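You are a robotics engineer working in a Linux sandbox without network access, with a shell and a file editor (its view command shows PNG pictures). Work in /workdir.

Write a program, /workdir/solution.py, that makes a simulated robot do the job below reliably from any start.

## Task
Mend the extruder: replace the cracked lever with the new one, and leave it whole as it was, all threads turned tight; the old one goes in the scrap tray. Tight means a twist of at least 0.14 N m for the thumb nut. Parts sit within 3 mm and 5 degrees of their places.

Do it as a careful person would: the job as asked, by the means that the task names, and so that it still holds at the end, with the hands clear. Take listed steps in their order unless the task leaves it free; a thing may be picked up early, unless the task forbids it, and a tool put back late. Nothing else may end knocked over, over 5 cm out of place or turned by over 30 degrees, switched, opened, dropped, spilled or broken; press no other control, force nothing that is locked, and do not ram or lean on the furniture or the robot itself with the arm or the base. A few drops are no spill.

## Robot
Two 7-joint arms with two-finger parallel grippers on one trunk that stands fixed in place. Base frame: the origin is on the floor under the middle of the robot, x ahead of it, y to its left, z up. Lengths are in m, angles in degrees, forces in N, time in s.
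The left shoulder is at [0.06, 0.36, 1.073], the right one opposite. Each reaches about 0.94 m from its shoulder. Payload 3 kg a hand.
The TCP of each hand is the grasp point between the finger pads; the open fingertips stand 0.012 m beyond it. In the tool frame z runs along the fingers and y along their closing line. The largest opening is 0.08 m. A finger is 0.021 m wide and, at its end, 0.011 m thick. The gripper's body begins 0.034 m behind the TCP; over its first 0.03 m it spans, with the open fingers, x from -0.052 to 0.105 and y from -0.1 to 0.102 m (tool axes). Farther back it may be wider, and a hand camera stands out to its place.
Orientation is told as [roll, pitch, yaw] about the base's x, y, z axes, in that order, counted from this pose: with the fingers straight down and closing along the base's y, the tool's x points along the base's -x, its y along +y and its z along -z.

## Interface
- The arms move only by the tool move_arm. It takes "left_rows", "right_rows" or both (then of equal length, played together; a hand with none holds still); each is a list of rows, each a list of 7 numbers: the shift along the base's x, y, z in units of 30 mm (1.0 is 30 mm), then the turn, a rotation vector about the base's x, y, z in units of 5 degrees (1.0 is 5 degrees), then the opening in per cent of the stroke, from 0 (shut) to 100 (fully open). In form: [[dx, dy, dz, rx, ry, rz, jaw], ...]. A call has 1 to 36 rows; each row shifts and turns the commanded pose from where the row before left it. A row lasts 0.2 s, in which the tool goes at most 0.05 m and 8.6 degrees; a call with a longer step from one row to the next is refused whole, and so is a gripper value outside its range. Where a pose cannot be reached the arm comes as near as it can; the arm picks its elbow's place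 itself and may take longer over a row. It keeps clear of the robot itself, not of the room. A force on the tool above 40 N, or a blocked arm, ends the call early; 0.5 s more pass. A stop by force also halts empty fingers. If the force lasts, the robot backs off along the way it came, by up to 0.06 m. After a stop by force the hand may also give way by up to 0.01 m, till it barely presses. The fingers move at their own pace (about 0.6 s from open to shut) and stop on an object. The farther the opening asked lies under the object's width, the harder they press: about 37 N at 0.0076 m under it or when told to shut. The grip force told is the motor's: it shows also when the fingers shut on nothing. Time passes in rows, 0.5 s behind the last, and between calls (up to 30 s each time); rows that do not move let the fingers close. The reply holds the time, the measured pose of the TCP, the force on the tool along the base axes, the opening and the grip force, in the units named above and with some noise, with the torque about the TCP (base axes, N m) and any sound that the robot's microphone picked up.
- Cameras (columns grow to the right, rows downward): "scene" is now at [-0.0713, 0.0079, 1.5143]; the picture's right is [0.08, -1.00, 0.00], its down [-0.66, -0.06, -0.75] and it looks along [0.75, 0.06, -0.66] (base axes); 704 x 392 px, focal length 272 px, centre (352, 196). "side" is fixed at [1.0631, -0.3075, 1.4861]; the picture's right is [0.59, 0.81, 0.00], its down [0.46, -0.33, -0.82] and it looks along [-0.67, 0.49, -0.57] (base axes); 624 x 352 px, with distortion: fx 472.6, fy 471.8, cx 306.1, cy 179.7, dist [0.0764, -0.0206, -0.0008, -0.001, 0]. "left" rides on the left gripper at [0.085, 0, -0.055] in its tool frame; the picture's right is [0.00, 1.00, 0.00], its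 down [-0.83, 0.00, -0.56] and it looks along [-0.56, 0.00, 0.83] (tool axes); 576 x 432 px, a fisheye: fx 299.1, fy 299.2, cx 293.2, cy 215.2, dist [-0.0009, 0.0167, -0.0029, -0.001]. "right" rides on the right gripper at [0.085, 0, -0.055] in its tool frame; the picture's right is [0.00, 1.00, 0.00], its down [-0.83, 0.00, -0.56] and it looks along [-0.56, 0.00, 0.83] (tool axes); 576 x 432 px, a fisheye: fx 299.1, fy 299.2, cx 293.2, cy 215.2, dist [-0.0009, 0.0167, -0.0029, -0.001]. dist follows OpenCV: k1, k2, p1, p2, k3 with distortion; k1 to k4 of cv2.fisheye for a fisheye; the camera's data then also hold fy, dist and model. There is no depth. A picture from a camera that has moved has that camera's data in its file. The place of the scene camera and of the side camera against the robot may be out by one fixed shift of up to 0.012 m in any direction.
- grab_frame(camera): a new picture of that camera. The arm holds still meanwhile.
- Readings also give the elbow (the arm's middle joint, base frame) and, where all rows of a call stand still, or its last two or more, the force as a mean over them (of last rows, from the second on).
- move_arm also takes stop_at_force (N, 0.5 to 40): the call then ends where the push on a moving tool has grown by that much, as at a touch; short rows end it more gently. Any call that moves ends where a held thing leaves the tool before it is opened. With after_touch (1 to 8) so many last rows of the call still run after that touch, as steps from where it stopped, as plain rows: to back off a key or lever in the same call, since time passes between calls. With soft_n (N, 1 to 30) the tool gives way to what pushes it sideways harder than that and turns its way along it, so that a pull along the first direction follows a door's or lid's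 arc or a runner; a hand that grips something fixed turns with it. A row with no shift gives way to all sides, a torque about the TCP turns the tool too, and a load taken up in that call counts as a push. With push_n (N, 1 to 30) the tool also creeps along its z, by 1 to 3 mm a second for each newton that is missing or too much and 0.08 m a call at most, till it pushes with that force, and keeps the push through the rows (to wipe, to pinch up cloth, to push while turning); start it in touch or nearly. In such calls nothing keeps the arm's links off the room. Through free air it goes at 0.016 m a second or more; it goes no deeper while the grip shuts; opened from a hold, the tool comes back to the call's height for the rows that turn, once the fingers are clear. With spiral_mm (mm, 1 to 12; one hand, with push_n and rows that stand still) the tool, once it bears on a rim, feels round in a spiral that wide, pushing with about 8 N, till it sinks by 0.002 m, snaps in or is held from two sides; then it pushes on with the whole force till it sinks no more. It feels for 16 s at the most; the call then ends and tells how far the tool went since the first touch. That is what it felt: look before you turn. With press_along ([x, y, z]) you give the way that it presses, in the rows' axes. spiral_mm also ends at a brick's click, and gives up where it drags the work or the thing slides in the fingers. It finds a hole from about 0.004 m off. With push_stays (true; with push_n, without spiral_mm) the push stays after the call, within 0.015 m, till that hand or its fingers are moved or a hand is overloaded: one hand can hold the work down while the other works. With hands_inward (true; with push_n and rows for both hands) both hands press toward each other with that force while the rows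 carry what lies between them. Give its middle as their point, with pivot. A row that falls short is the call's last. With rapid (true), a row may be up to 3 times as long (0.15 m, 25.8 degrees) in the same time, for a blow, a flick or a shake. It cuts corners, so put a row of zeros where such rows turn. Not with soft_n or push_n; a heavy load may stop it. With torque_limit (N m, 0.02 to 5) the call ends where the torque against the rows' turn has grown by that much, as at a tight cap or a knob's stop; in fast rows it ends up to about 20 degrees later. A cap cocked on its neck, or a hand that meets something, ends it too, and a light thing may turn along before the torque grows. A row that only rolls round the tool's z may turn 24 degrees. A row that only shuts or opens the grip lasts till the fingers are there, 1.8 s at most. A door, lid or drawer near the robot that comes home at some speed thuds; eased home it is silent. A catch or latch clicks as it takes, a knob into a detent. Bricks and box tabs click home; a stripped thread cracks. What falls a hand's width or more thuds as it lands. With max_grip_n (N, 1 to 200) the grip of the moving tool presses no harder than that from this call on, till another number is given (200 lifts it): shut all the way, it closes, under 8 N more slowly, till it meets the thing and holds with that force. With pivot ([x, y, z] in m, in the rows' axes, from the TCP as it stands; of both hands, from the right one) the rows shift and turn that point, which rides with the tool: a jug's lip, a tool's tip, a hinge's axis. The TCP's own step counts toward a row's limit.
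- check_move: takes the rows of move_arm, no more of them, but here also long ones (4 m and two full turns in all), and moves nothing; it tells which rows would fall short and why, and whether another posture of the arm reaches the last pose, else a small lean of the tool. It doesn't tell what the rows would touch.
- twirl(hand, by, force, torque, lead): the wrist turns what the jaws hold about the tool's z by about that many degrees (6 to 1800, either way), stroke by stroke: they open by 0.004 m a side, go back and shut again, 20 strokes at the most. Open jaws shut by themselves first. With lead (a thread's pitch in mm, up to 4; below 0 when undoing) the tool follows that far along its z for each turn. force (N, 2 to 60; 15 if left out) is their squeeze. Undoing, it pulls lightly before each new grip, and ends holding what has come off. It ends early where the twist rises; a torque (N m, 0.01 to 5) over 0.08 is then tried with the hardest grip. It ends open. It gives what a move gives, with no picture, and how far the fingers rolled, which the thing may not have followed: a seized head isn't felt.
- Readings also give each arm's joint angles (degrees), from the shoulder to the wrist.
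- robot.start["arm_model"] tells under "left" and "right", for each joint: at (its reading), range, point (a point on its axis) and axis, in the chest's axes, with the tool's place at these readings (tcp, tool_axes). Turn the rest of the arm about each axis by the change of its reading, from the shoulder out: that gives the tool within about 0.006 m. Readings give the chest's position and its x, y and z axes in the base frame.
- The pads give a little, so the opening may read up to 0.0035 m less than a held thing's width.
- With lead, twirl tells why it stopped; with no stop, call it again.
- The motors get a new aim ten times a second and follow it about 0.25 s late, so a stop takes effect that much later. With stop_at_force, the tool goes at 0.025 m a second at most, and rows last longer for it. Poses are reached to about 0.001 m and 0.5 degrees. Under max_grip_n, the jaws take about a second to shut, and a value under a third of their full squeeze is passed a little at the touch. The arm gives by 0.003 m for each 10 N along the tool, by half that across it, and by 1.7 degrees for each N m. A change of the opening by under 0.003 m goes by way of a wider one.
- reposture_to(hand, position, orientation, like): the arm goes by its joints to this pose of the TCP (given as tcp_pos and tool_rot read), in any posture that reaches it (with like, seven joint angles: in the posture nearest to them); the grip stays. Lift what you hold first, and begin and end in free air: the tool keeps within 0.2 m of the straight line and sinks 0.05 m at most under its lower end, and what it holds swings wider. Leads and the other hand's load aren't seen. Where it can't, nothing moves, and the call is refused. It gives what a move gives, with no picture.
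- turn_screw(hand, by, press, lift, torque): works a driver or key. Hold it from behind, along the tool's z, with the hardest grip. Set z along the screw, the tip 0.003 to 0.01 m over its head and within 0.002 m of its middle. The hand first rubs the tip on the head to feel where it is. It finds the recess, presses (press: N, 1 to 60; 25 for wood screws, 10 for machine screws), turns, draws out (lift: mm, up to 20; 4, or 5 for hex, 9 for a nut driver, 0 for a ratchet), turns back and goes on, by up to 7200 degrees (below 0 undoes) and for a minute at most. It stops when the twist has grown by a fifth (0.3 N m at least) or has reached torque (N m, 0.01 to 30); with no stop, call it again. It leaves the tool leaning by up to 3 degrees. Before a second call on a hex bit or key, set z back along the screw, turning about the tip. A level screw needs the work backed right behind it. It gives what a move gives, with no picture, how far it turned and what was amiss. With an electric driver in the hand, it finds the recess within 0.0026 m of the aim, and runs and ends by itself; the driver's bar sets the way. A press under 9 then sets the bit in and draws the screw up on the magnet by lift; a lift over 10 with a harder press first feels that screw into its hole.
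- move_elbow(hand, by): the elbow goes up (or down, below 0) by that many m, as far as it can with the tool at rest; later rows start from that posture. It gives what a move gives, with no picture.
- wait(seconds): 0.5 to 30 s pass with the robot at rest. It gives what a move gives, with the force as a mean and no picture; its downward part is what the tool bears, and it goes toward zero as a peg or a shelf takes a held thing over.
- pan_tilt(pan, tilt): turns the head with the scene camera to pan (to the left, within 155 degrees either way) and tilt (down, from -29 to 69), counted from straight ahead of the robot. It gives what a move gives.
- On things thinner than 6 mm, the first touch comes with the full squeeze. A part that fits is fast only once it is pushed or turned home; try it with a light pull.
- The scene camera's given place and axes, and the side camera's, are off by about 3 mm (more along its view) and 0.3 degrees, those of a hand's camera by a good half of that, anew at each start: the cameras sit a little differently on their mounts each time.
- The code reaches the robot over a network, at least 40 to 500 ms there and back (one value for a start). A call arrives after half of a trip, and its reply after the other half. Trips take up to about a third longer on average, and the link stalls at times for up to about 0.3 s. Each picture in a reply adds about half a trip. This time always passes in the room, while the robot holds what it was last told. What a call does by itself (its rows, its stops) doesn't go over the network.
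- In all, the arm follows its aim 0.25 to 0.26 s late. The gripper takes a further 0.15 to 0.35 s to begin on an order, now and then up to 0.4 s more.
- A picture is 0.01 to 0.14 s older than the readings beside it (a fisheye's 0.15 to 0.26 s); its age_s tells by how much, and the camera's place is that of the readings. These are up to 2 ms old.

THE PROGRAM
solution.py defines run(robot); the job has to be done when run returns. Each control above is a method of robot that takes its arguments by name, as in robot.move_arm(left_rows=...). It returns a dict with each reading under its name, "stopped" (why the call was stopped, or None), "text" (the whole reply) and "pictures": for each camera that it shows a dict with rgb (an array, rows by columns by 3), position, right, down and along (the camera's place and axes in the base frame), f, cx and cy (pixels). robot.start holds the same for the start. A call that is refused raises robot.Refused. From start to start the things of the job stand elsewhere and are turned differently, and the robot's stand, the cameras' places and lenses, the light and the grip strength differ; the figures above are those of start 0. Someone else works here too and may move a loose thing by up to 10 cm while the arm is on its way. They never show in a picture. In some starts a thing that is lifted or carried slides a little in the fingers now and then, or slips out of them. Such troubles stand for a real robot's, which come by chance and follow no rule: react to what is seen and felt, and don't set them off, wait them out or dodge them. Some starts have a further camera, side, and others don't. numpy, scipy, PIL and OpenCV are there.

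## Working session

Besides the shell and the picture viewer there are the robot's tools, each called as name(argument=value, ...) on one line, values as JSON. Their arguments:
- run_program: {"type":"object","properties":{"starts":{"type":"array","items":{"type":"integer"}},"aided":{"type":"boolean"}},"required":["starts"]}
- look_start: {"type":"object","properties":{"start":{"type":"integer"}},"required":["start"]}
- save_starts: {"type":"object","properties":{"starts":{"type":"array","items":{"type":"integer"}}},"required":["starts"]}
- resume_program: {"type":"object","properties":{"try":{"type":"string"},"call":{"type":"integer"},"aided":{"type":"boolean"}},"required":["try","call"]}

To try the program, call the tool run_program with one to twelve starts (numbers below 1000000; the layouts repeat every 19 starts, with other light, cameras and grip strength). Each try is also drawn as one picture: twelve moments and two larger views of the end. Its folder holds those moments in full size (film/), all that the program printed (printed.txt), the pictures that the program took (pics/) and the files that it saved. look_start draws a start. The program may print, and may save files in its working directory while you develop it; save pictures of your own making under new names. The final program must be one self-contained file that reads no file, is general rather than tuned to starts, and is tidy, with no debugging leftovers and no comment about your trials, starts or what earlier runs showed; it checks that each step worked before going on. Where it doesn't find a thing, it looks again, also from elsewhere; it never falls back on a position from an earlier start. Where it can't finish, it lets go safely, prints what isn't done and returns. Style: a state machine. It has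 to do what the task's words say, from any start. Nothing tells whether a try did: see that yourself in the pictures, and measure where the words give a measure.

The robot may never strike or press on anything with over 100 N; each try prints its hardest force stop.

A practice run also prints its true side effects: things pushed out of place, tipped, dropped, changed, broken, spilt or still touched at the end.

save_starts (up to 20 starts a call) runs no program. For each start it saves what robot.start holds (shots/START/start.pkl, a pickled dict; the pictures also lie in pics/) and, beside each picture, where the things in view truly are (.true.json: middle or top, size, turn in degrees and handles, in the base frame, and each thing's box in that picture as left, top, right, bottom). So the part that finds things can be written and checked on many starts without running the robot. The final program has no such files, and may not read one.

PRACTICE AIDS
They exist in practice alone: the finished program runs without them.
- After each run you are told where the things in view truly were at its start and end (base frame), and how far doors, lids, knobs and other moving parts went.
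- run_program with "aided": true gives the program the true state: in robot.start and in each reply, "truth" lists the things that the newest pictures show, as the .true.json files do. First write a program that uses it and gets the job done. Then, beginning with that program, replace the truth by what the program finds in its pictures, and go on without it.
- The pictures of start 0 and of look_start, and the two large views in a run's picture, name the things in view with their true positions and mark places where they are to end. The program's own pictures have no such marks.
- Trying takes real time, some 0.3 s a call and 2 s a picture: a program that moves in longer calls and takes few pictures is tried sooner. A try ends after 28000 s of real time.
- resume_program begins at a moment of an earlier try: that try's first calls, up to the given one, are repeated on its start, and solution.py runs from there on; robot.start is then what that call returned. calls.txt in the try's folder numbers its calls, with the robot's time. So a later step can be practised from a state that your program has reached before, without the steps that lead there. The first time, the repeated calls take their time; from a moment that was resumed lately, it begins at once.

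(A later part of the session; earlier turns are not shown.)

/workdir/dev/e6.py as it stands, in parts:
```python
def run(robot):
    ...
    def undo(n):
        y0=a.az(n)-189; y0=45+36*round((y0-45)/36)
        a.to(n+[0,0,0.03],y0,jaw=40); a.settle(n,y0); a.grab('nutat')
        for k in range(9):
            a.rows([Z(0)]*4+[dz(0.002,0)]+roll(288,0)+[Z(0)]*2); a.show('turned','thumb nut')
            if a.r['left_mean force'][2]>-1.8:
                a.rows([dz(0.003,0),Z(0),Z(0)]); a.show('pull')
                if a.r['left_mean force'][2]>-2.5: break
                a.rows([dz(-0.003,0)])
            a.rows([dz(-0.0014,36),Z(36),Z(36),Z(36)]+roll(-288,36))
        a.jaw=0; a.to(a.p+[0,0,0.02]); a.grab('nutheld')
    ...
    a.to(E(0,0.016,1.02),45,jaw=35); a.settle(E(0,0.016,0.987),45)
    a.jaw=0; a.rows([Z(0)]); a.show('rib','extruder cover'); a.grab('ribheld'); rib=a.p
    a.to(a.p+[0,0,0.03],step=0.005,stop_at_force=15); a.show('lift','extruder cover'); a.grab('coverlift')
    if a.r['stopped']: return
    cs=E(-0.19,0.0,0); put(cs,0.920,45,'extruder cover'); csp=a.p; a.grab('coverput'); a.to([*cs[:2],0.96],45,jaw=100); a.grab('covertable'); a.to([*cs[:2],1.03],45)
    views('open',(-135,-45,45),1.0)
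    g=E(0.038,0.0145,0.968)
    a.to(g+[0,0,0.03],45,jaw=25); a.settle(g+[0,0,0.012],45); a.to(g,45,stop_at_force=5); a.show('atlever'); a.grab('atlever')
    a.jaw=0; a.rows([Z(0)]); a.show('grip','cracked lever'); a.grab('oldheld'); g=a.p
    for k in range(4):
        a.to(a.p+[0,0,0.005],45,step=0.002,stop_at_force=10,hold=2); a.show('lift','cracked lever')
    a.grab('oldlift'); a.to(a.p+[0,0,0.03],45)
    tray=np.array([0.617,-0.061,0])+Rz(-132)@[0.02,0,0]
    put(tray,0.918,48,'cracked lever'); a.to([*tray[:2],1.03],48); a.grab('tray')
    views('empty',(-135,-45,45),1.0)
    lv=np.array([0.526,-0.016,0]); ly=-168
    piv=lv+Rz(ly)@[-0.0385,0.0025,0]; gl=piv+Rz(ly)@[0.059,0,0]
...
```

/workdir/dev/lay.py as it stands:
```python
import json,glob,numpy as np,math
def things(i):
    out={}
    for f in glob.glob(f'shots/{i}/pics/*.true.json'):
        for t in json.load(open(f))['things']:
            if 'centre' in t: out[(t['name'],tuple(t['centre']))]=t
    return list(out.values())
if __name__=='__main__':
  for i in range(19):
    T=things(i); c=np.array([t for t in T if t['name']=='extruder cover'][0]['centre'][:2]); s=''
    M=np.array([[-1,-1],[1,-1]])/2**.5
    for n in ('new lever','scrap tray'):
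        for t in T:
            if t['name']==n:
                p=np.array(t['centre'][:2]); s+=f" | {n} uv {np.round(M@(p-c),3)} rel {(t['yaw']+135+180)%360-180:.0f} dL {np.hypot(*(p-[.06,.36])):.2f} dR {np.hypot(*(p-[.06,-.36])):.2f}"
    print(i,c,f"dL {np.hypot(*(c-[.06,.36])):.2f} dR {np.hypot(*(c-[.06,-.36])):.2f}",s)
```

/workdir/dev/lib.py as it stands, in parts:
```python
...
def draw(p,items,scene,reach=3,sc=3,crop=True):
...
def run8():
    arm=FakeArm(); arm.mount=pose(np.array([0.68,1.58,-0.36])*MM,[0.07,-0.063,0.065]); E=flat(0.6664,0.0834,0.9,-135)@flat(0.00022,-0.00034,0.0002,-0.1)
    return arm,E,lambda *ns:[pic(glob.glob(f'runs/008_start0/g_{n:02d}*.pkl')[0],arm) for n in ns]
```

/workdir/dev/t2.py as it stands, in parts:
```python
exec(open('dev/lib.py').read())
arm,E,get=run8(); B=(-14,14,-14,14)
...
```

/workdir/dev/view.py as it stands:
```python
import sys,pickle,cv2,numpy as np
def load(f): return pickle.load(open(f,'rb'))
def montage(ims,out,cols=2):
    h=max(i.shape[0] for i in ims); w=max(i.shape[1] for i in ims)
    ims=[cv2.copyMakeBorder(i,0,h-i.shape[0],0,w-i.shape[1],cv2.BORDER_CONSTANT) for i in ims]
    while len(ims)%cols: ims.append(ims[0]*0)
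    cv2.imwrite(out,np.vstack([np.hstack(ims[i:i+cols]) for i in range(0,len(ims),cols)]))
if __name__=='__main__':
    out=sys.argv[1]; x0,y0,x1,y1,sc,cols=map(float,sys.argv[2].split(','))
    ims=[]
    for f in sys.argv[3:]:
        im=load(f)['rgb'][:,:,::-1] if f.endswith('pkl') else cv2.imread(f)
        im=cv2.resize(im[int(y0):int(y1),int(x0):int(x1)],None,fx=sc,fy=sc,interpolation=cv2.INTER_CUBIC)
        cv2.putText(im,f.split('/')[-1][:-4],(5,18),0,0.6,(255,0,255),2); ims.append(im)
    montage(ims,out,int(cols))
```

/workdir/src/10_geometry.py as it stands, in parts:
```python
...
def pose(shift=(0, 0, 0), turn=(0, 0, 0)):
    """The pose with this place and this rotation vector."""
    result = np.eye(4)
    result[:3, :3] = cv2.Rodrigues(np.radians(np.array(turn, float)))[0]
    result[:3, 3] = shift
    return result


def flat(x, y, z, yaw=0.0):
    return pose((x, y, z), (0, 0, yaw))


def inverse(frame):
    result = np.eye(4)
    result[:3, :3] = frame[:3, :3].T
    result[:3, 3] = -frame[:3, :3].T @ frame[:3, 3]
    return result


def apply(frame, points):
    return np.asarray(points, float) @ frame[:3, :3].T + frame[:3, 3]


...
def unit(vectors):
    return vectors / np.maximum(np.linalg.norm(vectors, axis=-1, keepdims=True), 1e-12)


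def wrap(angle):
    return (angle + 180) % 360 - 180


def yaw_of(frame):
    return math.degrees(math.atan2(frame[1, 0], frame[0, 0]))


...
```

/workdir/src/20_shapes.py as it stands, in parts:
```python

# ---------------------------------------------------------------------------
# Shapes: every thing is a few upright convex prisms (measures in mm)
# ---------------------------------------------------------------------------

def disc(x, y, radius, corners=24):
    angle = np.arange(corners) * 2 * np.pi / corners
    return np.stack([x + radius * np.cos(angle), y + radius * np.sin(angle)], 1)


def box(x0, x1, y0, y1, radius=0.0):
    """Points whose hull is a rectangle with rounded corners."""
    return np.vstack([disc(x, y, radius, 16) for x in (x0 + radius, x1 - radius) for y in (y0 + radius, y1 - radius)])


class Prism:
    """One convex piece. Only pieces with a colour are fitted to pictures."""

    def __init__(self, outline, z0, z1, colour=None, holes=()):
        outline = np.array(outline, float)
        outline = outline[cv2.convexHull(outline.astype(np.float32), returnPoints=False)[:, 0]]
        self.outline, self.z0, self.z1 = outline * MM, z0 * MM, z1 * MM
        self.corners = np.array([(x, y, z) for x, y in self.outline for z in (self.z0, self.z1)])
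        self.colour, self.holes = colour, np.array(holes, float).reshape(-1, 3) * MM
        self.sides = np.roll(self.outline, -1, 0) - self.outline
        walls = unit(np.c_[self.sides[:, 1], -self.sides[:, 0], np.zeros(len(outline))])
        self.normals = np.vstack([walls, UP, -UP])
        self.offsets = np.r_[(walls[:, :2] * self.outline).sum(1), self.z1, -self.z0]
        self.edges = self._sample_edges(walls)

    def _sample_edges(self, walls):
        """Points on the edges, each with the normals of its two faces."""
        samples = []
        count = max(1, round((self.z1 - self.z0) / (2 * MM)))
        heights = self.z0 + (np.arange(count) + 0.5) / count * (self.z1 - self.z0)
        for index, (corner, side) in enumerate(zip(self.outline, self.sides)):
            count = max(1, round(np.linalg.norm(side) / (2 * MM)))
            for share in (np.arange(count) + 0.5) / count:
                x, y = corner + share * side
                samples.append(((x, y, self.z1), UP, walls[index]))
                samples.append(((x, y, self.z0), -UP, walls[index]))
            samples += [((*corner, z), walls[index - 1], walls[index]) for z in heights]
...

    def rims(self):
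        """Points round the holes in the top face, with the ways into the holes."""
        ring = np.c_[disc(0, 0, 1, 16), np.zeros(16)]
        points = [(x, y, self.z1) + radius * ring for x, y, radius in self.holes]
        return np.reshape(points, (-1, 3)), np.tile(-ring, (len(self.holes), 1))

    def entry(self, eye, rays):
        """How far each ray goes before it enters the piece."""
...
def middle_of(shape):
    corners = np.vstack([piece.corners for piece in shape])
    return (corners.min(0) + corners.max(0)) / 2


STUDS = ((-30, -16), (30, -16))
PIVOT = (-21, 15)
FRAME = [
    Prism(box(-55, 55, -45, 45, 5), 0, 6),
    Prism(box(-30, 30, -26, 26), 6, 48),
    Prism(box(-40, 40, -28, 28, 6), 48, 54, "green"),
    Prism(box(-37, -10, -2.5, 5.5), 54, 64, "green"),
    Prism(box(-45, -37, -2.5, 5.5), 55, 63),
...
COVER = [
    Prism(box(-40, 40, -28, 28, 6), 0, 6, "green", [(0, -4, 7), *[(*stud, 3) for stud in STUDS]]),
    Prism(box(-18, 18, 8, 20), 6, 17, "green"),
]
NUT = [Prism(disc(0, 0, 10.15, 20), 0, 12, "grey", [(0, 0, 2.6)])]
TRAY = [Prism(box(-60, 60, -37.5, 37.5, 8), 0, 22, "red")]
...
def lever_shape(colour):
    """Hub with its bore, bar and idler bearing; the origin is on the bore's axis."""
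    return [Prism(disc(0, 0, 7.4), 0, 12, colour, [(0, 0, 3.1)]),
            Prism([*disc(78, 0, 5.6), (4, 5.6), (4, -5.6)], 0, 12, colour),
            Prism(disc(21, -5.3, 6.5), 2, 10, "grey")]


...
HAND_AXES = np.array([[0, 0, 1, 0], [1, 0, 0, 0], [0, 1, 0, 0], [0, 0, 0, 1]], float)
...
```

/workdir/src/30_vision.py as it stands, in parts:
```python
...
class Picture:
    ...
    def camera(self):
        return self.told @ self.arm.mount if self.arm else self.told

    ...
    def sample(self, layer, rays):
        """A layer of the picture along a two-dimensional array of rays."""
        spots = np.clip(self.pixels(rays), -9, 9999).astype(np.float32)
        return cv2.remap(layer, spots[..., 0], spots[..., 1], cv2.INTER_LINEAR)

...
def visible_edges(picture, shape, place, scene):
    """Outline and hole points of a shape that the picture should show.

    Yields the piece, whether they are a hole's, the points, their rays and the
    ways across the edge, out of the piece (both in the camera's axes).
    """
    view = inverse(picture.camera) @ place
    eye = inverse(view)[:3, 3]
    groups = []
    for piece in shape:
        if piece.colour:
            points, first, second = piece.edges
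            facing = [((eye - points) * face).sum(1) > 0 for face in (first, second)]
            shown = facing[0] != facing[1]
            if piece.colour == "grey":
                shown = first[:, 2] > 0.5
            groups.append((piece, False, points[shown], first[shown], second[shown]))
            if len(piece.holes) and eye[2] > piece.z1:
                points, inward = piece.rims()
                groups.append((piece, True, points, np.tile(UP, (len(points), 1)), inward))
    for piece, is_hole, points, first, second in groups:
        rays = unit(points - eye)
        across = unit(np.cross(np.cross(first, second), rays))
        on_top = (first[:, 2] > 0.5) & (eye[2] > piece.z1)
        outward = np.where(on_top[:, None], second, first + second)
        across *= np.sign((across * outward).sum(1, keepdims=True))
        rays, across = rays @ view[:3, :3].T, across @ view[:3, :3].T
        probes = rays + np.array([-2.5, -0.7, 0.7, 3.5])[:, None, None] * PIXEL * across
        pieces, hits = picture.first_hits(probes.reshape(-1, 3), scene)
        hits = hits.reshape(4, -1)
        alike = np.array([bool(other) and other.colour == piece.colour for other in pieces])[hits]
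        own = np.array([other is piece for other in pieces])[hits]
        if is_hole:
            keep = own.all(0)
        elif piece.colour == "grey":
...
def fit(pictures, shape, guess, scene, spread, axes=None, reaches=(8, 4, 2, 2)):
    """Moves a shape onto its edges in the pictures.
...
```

View /workdir/v/a.png

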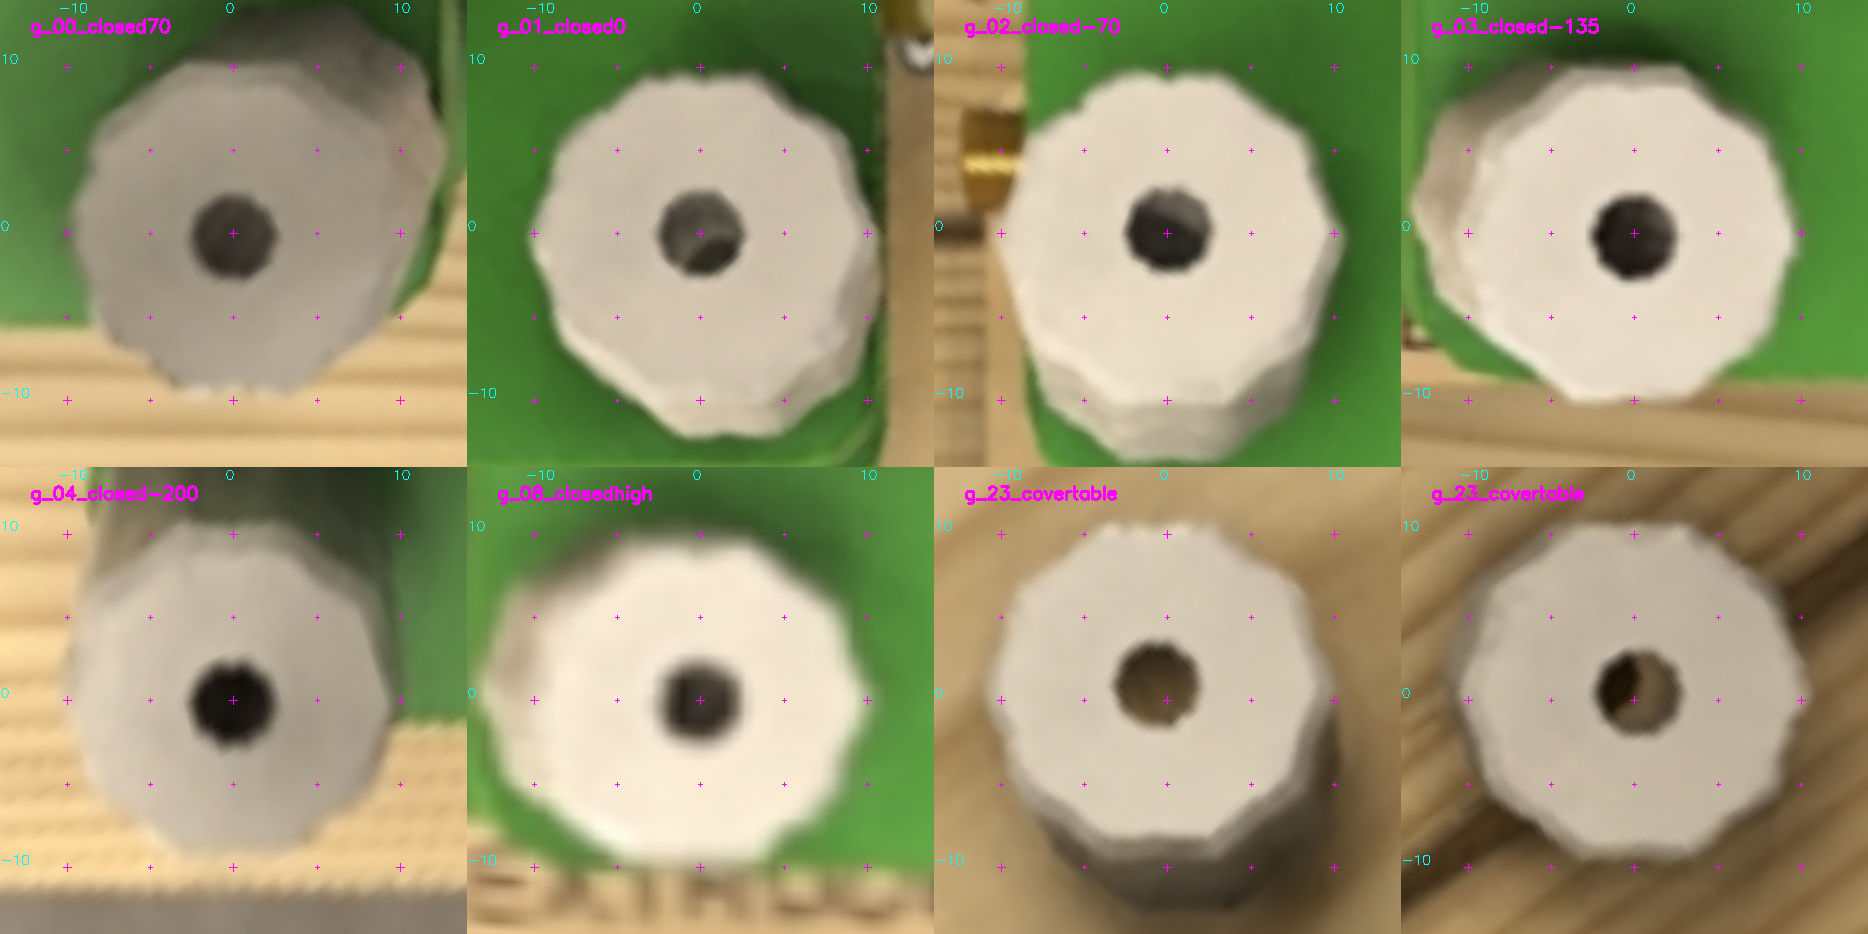

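```bash
cd /workdir; python3 - <<'EOF'
s=open('src/20_shapes.py').read()
s=s.replace('NUT = [Prism(disc(0, 0, 10.15, 20), 0, 12, "grey", [(0, 0, 2.6)])]','NUT = [Prism(disc(0, 0, 10.25, 10), 0, 12, "grey", [(0, 0, 2.45)])]')
s=s.replace('Prism(box(-40, 40, -28, 28, 6), 48, 54, "green")','Prism(box(-40, 40, -28, 28, 6), 48.3, 54, "green")').replace('Prism(box(-18, 18, 8, 20), 6, 17, "green")','Prism(box(-17.8, 17.8, 8.2, 19.8), 6, 16.8, "green")')
s=s.replace('''    def rims(self):
        """Points round the holes in the top face, with the ways into the holes."""
        ring = np.c_[disc(0, 0, 1, 16), np.zeros(16)]
        points = [(x, y, self.z1) + radius * ring for x, y, radius in self.holes]''','''    def rims(self, z):
        """Points round the holes at this height, with the ways into the holes."""
        ring = np.c_[disc(0, 0, 1, 16), np.zeros(16)]
        points = [(x, y, z) + radius * ring for x, y, radius in self.holes]''')
s=s.replace('''STUDS = ((''','''def lying(shape, roll):
    """The place of a shape that rests on a level plane, rolled about its x, over the origin."""
    turned = pose(turn=(roll, 0, 0))
    corners = apply(turned, np.vstack([piece.corners for piece in shape]))
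    x, y, _ = apply(turned, middle_of(shape))
    return flat(-x, -y, -corners[:, 2].min()) @ turned


STUDS = ((''')
open('src/20_shapes.py','w').write(s)
s=open('src/30_vision.py').read()
i=s.index('    groups = []'); j=s.index('        rays, across = rays @ view')
s=s[:i]+'''    groups = []
    for piece in shape:
        if piece.colour:
            points, first, second = piece.edges
            facing = [((eye - points) * face).sum(1) > 0 for face in (first, second)]
            on_end = facing[0] & (first[:, 2] != 0)
            shown = on_end if piece.colour == "grey" and on_end.any() else facing[0] != facing[1]
            outward = np.where(on_end[:, None], second, first + second)
            groups.append((piece, False, points[shown], np.cross(first, second)[shown], outward[shown]))
            if len(piece.holes) and on_end.any():
                points, inward = piece.rims(points[on_end][0, 2])
                groups.append((piece, True, points, np.cross(UP, inward), inward))
    for piece, is_hole, points, along, outward in groups:
        rays = unit(points - eye)
        across = unit(np.cross(along, rays))
        across *= np.sign((across * outward).sum(1, keepdims=True))
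'''+s[j:]
s+='''
# ---------------------------------------------------------------------------
# Finding things that lie anywhere
# ---------------------------------------------------------------------------

class Sheet:
    """A level square of cells onto which pictures and shapes are thrown."""

    def __init__(self, middle, half, cell):
        self.cell, self.count = cell, 2 * round(half / cell) + 1
        self.corner = np.array(middle, float) - np.array([1, 1, 0]) * (self.count // 2) * cell

    def point(self, column, row):
        return self.corner + np.stack([column, row, np.zeros_like(row)], -1) * self.cell

    def cells(self, points):
        return (np.asarray(points)[..., :2] - self.corner[:2]) / self.cell

    def throw(self, picture, layer):
        rows, columns = np.indices((self.count, self.count))
        return picture.sample(layer * picture.valid, apply(inverse(picture.camera), self.point(columns, rows)))

    def sketch(self, eye, scene, colour=None):
        """Where the things show this colour (or show at all) when seen from the eye."""
        canvas = np.zeros((self.count, self.count), np.uint8)
        pieces = [(apply(place, piece.corners), piece) for shape, place in scene for piece in shape]
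        for corners, piece in sorted(pieces, key=lambda entry: entry[0][:, 2].max()):
            stretch = (eye[2] - self.corner[2]) / np.maximum(eye[2] - corners[:, 2:], 0.005)
            outline = np.round(self.cells(eye + (corners - eye) * stretch) * 8).astype(np.int32)
            cv2.fillConvexPoly(canvas, cv2.convexHull(outline), int(colour in (None, piece.colour)), shift=3)
        return canvas.astype(np.float32)

    def hidden(self, picture, scene):
        """The cells that known things or the fingers hide in this picture."""
        if picture.arm:
            scene = scene + [(picture.fingers, picture.tool @ HAND_AXES)]
        return cv2.dilate(self.sketch(picture.camera[:3, 3], scene), np.ones((3, 3)))


def patches(picture, colour, sheet, area, scene):
    """The middles of the patches of a colour that have about this area, the likeliest first."""
    seen = sheet.throw(picture, picture.share[colour]) * (1 - sheet.hidden(picture, scene))
    mask = cv2.morphologyEx((seen > 0.5).astype(np.uint8), cv2.MORPH_OPEN, np.ones((3, 3)))
    mask = cv2.morphologyEx(mask, cv2.MORPH_CLOSE, np.ones((3, 3)))
    _, _, stats, middles = cv2.connectedComponentsWithStats(mask)
    sizes = stats[1:, cv2.CC_STAT_AREA] * sheet.cell ** 2 / area
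    order = np.argsort(np.abs(np.log(sizes / 1.15)))
    return [sheet.point(*middles[1 + index]) for index in order if 0.35 < sizes[index] < 3]


def likely_places(picture, colour, layout, patch, floor, yaws, scene, count):
    """The places on the floor near a patch at which a layout of shapes best matches the colour."""
    radius = max(np.abs(apply(place, piece.corners)[:, :2]).max()
                 for shape, place in layout for piece in shape if piece.colour)
    inner, outer = (Sheet(patch, radius * share + 0.012, 0.001) for share in (1.4, 2.1))
    shown = outer.throw(picture, np.ones_like(picture.valid)) * (1 - outer.hidden(picture, scene))
    evidence = (2 * outer.throw(picture, picture.share[colour]) - 1) * shown
    found = []
    for yaw in yaws:
        place = flat(patch[0], patch[1], floor, yaw)
        drawn = inner.sketch(picture.camera[:3, 3], [(shape, place @ at) for shape, at in layout], colour)
        scores = cv2.matchTemplate(evidence, drawn - 0.5 * (cv2.dilate(drawn, np.ones((7, 7))) - drawn), cv2.TM_CCORR)
        _, score, _, cell = cv2.minMaxLoc(scores)
        shift = (np.array(cell) - (outer.count - inner.count) / 2) * outer.cell
        found.append((score, flat(*shift, 0) @ place))
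    best = []
    for _, place in sorted(found, key=lambda entry: -entry[0]):
        if len(best) < count and all(abs(wrap(yaw_of(place) - yaw_of(other))) > 15 for other in best):
            best.append(place)
    return best

'''
open('src/30_vision.py','w').write(s)
EOF
cat > dev/t3.py <<'EOF'
exec(open('dev/lib.py').read())
import time
from lay import things
NEW=lever_shape('orange'); OLD=lever_shape('yellow')
CLOSED=[(FRAME,np.eye(4)),(COVER,flat(0,0,0.067)),(OLD,flat(PIVOT[0]*MM,PIVOT[1]*MM,0.054))]+[(NUT,flat(x*MM,y*MM,0.073)) for x,y in STUDS]
def search(p,shape,colour,area,height,rolls,yaws,count,scene):
    out=[]
    for patch in patches(p,colour,Sheet((*p.camera[:2,3],0.9+height),0.4,0.002),area,scene)[:4]:
        for roll in rolls:
            at=lying(shape,roll)
            for pl in likely_places(p,colour,[(shape,at)],patch,0.9,yaws,scene,count):
                q,s=fit([p],shape,pl@at,scene,(5,5,0.3,0,0,8),reaches=(5,3,2))
                out.append((s,roll,q))
    return sorted(out,key=lambda e:-e[0])
def rep(tag,o,shape):
    print('   ',tag,[ '%.2f r%d %s %.1f'%(s,r,np.round(apply(q,middle_of(shape)),4)[:2].tolist(),yaw_of(q)) for s,r,q in o[:4]])
if __name__=='__main__':
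    arm,E,get=run8()
    for p in get(3,8,12,16,19,23,26,30,33,34,35,36,37,43):
        print(p.name,[(t['name'],t['centre'][:2],t['yaw'],t['tilt']) for t in p.data['truth'] if t['name'] in('new lever','thumb nut','extruder cover','scrap tray','cracked lever') and 'centre' in t]); t=time.time()
        scene=[(FRAME,E)]+([(COVER,E@flat(0,0,0.067))] if int(p.name[2:4])<21 else [])
        rep('new',search(p,NEW,'orange',1050e-6,0.012,(0,180,-90),range(0,360,10),2,scene),NEW)
        rep('old',search(p,OLD,'yellow',1050e-6,0.012,(0,180,-90),range(0,360,10),2,scene),OLD)
        rep('nut',search(p,NUT,'grey',300e-6,0.012,(0,),(0,18),2,scene),NUT)
        rep('cov',search(p,COVER,'green',4300e-6,0.006,(0,),range(0,360,10),2,scene),COVER)
        rep('tray',search(p,TRAY,'red',9000e-6,0.015,(0,),range(0,180,10),1,scene),TRAY); print('   ',time.time()-t)
EOF
python3 dev/t3.py
```

```text
g_03_closed-135 [('new lever', [0.526, -0.016], -168.0, 0), ('extruder cover', [0.666, 0.083], -135.0, 0), ('thumb nut', [0.676, 0.116], -135.0, 0), ('thumb nut', [0.634, 0.074], -135.0, 0), ('cracked lever', [0.663, 0.061], -135.0, 0), ('scrap tray', [0.617, -0.061], -132.0, 0)]
    new ['0.91 r0 [0.5254, -0.0156] -167.4', '0.86 r180 [0.5263, -0.02] -167.4', '0.73 r0 [0.5267, -0.0199] 12.3', '0.69 r180 [0.5257, -0.0156] 12.1']
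    old ['0.51 r-90 [0.8401, -0.0605] 113.8', '0.42 r180 [0.8437, -0.0628] -67.4', '0.32 r0 [0.8615, -0.043] -18.8', '0.31 r0 [0.8384, -0.0648] -69.5']
    nut ['0.45 r0 [0.5419, -0.2668] -0.1', '0.32 r0 [0.5444, -0.2663] 18.0', '0.22 r0 [0.5646, 0.0191] -0.3', '0.17 r0 [0.5642, 0.0189] 18.0']
    cov []
    tray ['0.60 r0 [0.6155, -0.0633] 49.4']
    2.0561606884002686
g_08_closedhigh [('new lever', [0.526, -0.016], -168.0, 0), ('extruder cover', [0.666, 0.083], -135.0, 0), ('thumb nut', [0.676, 0.116], -135.0, 0), ('thumb nut', [0.634, 0.074], -135.0, 0), ('cracked lever', [0.663, 0.061], -135.0, 0), ('scrap tray', [0.617, -0.061], -132.0, 0)]
    new ['0.93 r0 [0.5259, -0.0154] -167.3', '0.86 r180 [0.5267, -0.0198] -167.4', '0.78 r0 [0.5274, -0.0197] 12.5', '0.74 r-90 [0.5283, -0.0165] 13.2']
    old ['0.22 r0 [0.8168, -0.0075] 118.8', '0.17 r0 [0.8505, -0.0614] -61.4', '0.16 r180 [0.8542, -0.0595] -62.1', '0.13 r180 [0.8121, -0.0124] 131.4']
    nut ['0.60 r0 [0.5913, 0.042] 18.1', '0.57 r0 [0.8768, -0.0792] 18.2', '0.52 r0 [0.5911, 0.0424] 0.2', '0.52 r0 [0.877, -0.0792] -0.3']
    cov []
    tray ['0.69 r0 [0.615, -0.0618] 48.3']
    1.905085802078247
g_12_nuttable [('new lever', [0.526, -0.016], -168.0, 0), ('extruder cover', [0.666, 0.083], -135.0, 0), ('thumb nut', [0.72, 0.2], 9.0, 0), ('thumb nut', [0.634, 0.074], -135.0, 0), ('cracked lever', [0.663, 0.061], -135.0, 0), ('scrap tray', [0.617, -0.061], -132.0, 0)]
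    new []
    old ['0.83 r0 [0.8589, -0.009] 38.5', '0.74 r180 [0.8513, -0.0022] 48.7', '0.65 r-90 [0.8298, -0.0532] 98.7', '0.57 r180 [0.8311, -0.0478] -83.5']
    nut ['0.80 r0 [0.7198, 0.2005] 3.8', '0.74 r0 [0.7198, 0.2006] 14.2', '0.26 r0 [0.765, -0.0575] -0.1', '0.25 r0 [0.7638, -0.0584] 18.0']
    cov []
    tray []
    1.2249841690063477
g_16_nuttable [('new lever', [0.526, -0.016], -168.0, 0), ('extruder cover', [0.666, 0.083], -135.0, 0), ('thumb nut', [0.72, 0.2], 9.0, 0), ('thumb nut', [0.765, 0.153], 9.0, 0), ('cracked lever', [0.663, 0.061], -135.0, 0), ('scrap tray', [0.617, -0.061], -132.0, 0)]
    new []
    old ['0.21 r-90 [0.8347, -0.0456] 101.6', '0.21 r-90 [0.8248, -0.057] 78.8', '0.16 r180 [0.8367, -0.0487] -78.7', '0.12 r0 [0.8329, -0.0495] -78.3']
    nut ['0.85 r0 [0.7654, 0.1536] 15.1', '0.83 r0 [0.7654, 0.1537] 2.4', '0.80 r0 [0.7195, 0.2008] 15.6', '0.80 r0 [0.7194, 0.2007] 1.2']
    cov []
    tray []
    1.370429277420044
g_19_nonuts45 [('new lever', [0.526, -0.016], -168.0, 0), ('extruder cover', [0.666, 0.083], -135.0, 0), ('thumb nut', [0.72, 0.2], 9.0, 0), ('thumb nut', [0.765, 0.153], 9.0, 0), ('cracked lever', [0.663, 0.061], -135.0, 0), ('scrap tray', [0.617, -0.061], -132.0, 0)]
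    new []
    old ['0.24 r0 [0.8098, -0.0157] 161.1', '0.24 r180 [0.808, -0.02] 161.6', '0.15 r180 [0.8647, -0.0388] -16.5', '0.13 r0 [0.863, -0.0445] -18.8']
    nut ['1.00 r0 [0.7195, 0.201] 0.6', '1.00 r0 [0.7194, 0.2009] 17.4', '0.98 r0 [0.765, 0.154] 1.6', '0.98 r0 [0.7651, 0.154] 15.6']
    cov []
    tray []
    1.1003551483154297
g_23_covertable [('new lever', [0.526, -0.016], -168.0, 0), ('extruder cover', [0.793, 0.23], -135.0, 0), ('thumb nut', [0.72, 0.2], 9.0, 0), ('thumb nut', [0.765, 0.153], 9.0, 0), ('cracked lever', [0.663, 0.061], -135.0, 0), ('scrap tray', [0.617, -0.061], -132.0, 0)]
    new []
    old []
    nut ['0.83 r0 [0.765, 0.1535] 3.2', '0.83 r0 [0.765, 0.1536] 15.9', '0.80 r0 [0.7192, 0.2009] -0.1', '0.76 r0 [0.7192, 0.2008] 14.1']
    cov ['0.98 r0 [0.7932, 0.2299] -135.2', '0.71 r0 [0.7933, 0.2299] 44.7']
    tray []
    0.5544326305389404
g_26_open45 [('new lever', [0.526, -0.016], -168.0, 0), ('extruder cover', [0.793, 0.23], -135.0, 0), ('thumb nut', [0.72, 0.2], 9.0, 0), ('thumb nut', [0.765, 0.153], 9.0, 0), ('cracked lever', [0.663, 0.061], -135.0, 0), ('scrap tray', [0.617, -0.061], -132.0, 0)]
    new []
    old ['0.25 r180 [0.8481, -0.0607] -61.1', '0.20 r-90 [0.8543, -0.0528] 141.1', '0.19 r180 [0.8082, -0.0276] 172.7', '0.18 r0 [0.8438, -0.0627] -61.5']
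    nut ['1.00 r0 [0.7651, 0.1537] 2.1', '1.00 r0 [0.7651, 0.1537] 16.1', '0.98 r0 [0.7196, 0.2006] 0.7', '0.98 r0 [0.7196, 0.2006] 17.3']
    cov ['0.99 r0 [0.7939, 0.23] -135.2', '0.76 r0 [0.7939, 0.23] 44.6']
    tray []
    1.3207464218139648
g_30_tray [('new lever', [0.526, -0.016], -168.0, 0), ('extruder cover', [0.793, 0.23], -135.0, 0), ('thumb nut', [0.72, 0.2], 9.0, 0), ('thumb nut', [0.765, 0.153], 9.0, 0), ('cracked lever', [0.627, 0.026], 142.0, 180), ('scrap tray', [0.617, -0.061], -132.0, 0)]
    new ['0.92 r0 [0.5256, -0.0158] -167.5', '0.88 r180 [0.5265, -0.0201] -167.6', '0.70 r-90 [0.5259, -0.0185] -167.4', '0.65 r180 [0.5259, -0.0157] 12.3']
    old ['0.28 r-90 [0.8598, -0.031] -179.3', '0.25 r-90 [0.8575, -0.0211] -156.8', '0.24 r-90 [0.6269, 0.0274] -39.3', '0.23 r180 [0.6284, 0.027] 148.0']
    nut ['0.90 r0 [0.7649, 0.1539] 17.8', '0.85 r0 [0.765, 0.1539] 0.2', '0.41 r0 [0.9587, -0.1252] -0.0', '0.40 r0 [0.9588, -0.1278] 17.9']
    cov ['0.97 r0 [0.7933, 0.2295] -135.4', '0.71 r0 [0.7938, 0.2299] 44.9']
    tray ['0.91 r0 [0.6166, -0.0606] 48.1']
    2.983062505722046
g_33_empty45 [('new lever', [0.526, -0.016], -168.0, 0), ('extruder cover', [0.793, 0.23], -135.0, 0), ('thumb nut', [0.72, 0.2], 9.0, 0), ('thumb nut', [0.765, 0.153], 9.0, 0), ('cracked lever', [0.627, 0.026], 142.0, 180), ('scrap tray', [0.617, -0.061], -132.0, 0)]
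    new []
    old ['0.89 r180 [0.6264, 0.0259] 142.1', '0.86 r0 [0.6291, 0.0293] 142.0', '0.60 r0 [0.6264, 0.0259] -38.1', '0.59 r180 [0.6291, 0.0293] -38.1']
    nut ['1.00 r0 [0.7652, 0.1538] 18.0', '1.00 r0 [0.7195, 0.2007] 17.1', '0.98 r0 [0.7196, 0.2007] 0.2', '0.96 r0 [0.7653, 0.1539] -0.5']
    cov ['0.96 r0 [0.7939, 0.2301] -135.2', '0.73 r0 [0.7939, 0.2301] 44.7']
    tray []
    2.3653855323791504
g_34_new-60 [('new lever', [0.526, -0.016], -168.0, 0), ('extruder cover', [0.793, 0.23], -135.0, 0), ('thumb nut', [0.72, 0.2], 9.0, 0), ('thumb nut', [0.765, 0.153], 9.0, 0), ('cracked lever', [0.627, 0.026], 142.0, 180), ('scrap tray', [0.617, -0.061], -132.0, 0)]
    new ['0.95 r0 [0.5263, -0.0161] -167.6', '0.87 r180 [0.5272, -0.0204] -167.6', '0.59 r0 [0.5273, -0.0204] 12.3', '0.59 r180 [0.5264, -0.0161] 12.2']
    old ['0.69 r180 [0.6271, 0.026] 141.8', '0.64 r0 [0.6299, 0.0295] 141.8', '0.47 r180 [0.6299, 0.0296] -37.5', '0.44 r0 [0.6272, 0.0261] -37.5']
    nut ['0.76 r0 [0.72, 0.2012] 18.1', '0.74 r0 [0.7199, 0.201] 0.3', '0.28 r0 [0.4943, -0.1024] 17.2', '0.28 r0 [0.4939, -0.1027] 0.0']
    cov ['0.95 r0 [0.7945, 0.2303] -135.3', '0.81 r0 [0.7946, 0.2305] 45.2']
    tray ['0.65 r0 [0.6174, -0.0612] 47.6']
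    2.653531074523926
g_35_new60 [('new lever', [0.526, -0.016], -168.0, 0), ('extruder cover', [0.793, 0.23], -135.0, 0), ('thumb nut', [0.72, 0.2], 9.0, 0), ('thumb nut', [0.765, 0.153], 9.0, 0), ('cracked lever', [0.627, 0.026], 142.0, 180), ('scrap tray', [0.617, -0.061], -132.0, 0)]
    new ['0.95 r0 [0.5263, -0.0161] -167.6', '0.88 r180 [0.5273, -0.0204] -167.6', '0.60 r180 [0.5264, -0.0161] 12.3', '0.59 r0 [0.5274, -0.0204] 12.2']
    old ['0.67 r180 [0.6271, 0.0261] 141.8', '0.61 r0 [0.6299, 0.0295] 141.8', '0.50 r180 [0.6299, 0.0296] -37.4', '0.45 r-90 [0.6286, 0.0265] -37.8']
    nut ['0.83 r0 [0.7202, 0.2013] 18.1', '0.81 r0 [0.7202, 0.2012] 0.1', '0.36 r0 [0.4948, -0.102] 16.8', '0.33 r0 [0.508, -0.1491] 0.3']
    cov ['0.95 r0 [0.7946, 0.2303] -135.2', '0.81 r0 [0.7947, 0.2305] 45.3']
    tray ['0.66 r0 [0.6175, -0.0612] 47.6']
    2.7380692958831787
g_36_new12 [('new lever', [0.526, -0.016], -168.0, 0), ('extruder cover', [0.793, 0.23], -135.0, 0), ('thumb nut', [0.72, 0.2], 9.0, 0), ('thumb nut', [0.765, 0.153], 9.0, 0), ('cracked lever', [0.627, 0.026], 142.0, 180), ('scrap tray', [0.617, -0.061], -132.0, 0)]
    new ['0.97 r0 [0.5263, -0.0161] -167.6', '0.88 r180 [0.5272, -0.0204] -167.5', '0.59 r180 [0.5263, -0.0161] 12.3', '0.59 r0 [0.5273, -0.0204] 12.3']
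    old ['0.69 r180 [0.6271, 0.0261] 141.8', '0.62 r0 [0.6298, 0.0295] 141.8', '0.47 r180 [0.6298, 0.0297] -37.4', '0.46 r-90 [0.6286, 0.0265] -37.8']
    nut ['0.79 r0 [0.7201, 0.2012] 18.2', '0.76 r0 [0.72, 0.2011] 0.1', '0.33 r0 [0.4949, -0.1018] 0.6', '0.31 r0 [0.4947, -0.102] 17.4']
    cov ['0.94 r0 [0.7946, 0.2303] -135.3', '0.80 r0 [0.7947, 0.2305] 45.2']
    tray ['0.64 r0 [0.6175, -0.0612] 47.7']
    2.4250881671905518
g_37_newover [('new lever', [0.526, -0.016], -168.0, 0), ('extruder cover', [0.793, 0.23], -135.0, 0), ('thumb nut', [0.72, 0.2], 9.0, 0), ('thumb nut', [0.765, 0.153], 9.0, 0), ('cracked lever', [0.627, 0.026], 142.0, 180), ('scrap tray', [0.617, -0.061], -132.0, 0)]
    new ['0.95 r0 [0.5263, -0.0161] -167.6', '0.88 r180 [0.5272, -0.0204] -167.6', '0.59 r0 [0.5274, -0.0204] 12.1', '0.57 r180 [0.5264, -0.0162] 12.2']
    old ['0.72 r180 [0.6271, 0.0261] 141.9', '0.63 r0 [0.6298, 0.0295] 141.9', '0.51 r180 [0.6298, 0.0296] -37.5', '0.47 r0 [0.6271, 0.0261] -37.4']
    nut ['0.33 r0 [0.4948, -0.1017] 1.0', '0.29 r0 [0.8852, -0.0752] 17.5', '0.28 r0 [0.4945, -0.1021] 16.7', '0.22 r0 [0.5079, -0.149] -0.4']
    cov []
    tray ['0.62 r0 [0.6175, -0.0613] 47.6']
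    2.081108808517456
g_43_coverhover [('new lever', [0.526, -0.016], -168.0, 0), ('extruder cover', [0.667, 0.083], -135.0, 0), ('thumb nut', [0.72, 0.2], 9.0, 0), ('thumb nut', [0.765, 0.153], 9.0, 0), ('cracked lever', [0.627, 0.026], 142.0, 180), ('scrap tray', [0.617, -0.061], -132.0, 0)]
    new []
    old ['0.76 r180 [0.6265, 0.026] 142.0', '0.70 r0 [0.6292, 0.0295] 142.0', '0.44 r-90 [0.6283, 0.0287] -39.1', '0.44 r-90 [0.6284, 0.0286] 140.9']
    nut ['0.28 r0 [0.9875, -0.0113] 17.9', '0.11 r0 [0.9907, -0.0128] 0.2']
    cov ['0.74 r0 [0.7726, 0.18] -131.3', '0.55 r0 [0.686, 0.1695] 44.6', '0.42 r0 [0.7719, 0.1802] 47.4', '0.34 r0 [0.686, 0.1695] -135.4']
    tray []
    2.238010883331299
```

```bash
cd /workdir; cat > dev/t4.py <<'EOF'
exec(open('dev/t3.py').read().split("if __name__")[0])
exec(open('dev/t1.py').read().split("if __name__")[0].split('\n',1)[1])
arm,E,get=run8(); ims=[]
P=get(34,36,37,30,8)
N,s=fit(P,NEW,flat(0.526,-0.016,0.9,-167.6)@lying(NEW,0),[],(2,2,0.3,0,0,3),reaches=(3,2)); stats(P,[(NEW,N)],[(NEW,N)])
T,s=fit(P,TRAY,flat(0.617,-0.061,0.9,-132),[(FRAME,E)],(2,2,0.3,0,0,3),reaches=(4,3)); stats(P,[(TRAY,T)],[(TRAY,T),(FRAME,E)])
for p in P[:4]: ims.append(draw(p,[(NEW,N)],[(NEW,N)],sc=4))
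for p in P[:4]: ims.append(draw(p,[(TRAY,T)],[(TRAY,T),(FRAME,E)],4,sc=3))
montage(ims,'v/a.png',4)
EOF
python3 dev/t4.py
```

```text
   (0, 0, 'bot') 25 px 0.24 +- 0.36  mm 0.15
   (0, 0, 'hole0') 80 px -0.05 +- 0.40  mm -0.03
   (0, 0, 'top') 54 px -0.03 +- 0.78  mm -0.02
   (0, 0, 'vert') 49 px 0.43 +- 0.46  mm 0.26
   (0, 1, 'bot') 188 px 0.55 +- 0.50  mm 0.34
   (0, 1, 'top') 216 px 0.26 +- 0.69  mm 0.17
   (0, 1, 'vert') 30 px 0.07 +- 0.27  mm 0.05
   (0, 2, 'top') 55 px 0.71 +- 0.92  mm 0.42
   (0, 0, 'bot') 114 px 1.47 +- 1.21  mm 1.60
   (0, 0, 'top') 673 px 0.71 +- 0.68  mm 0.49
   (0, 0, 'vert') 74 px 0.91 +- 0.69  mm 0.74
```

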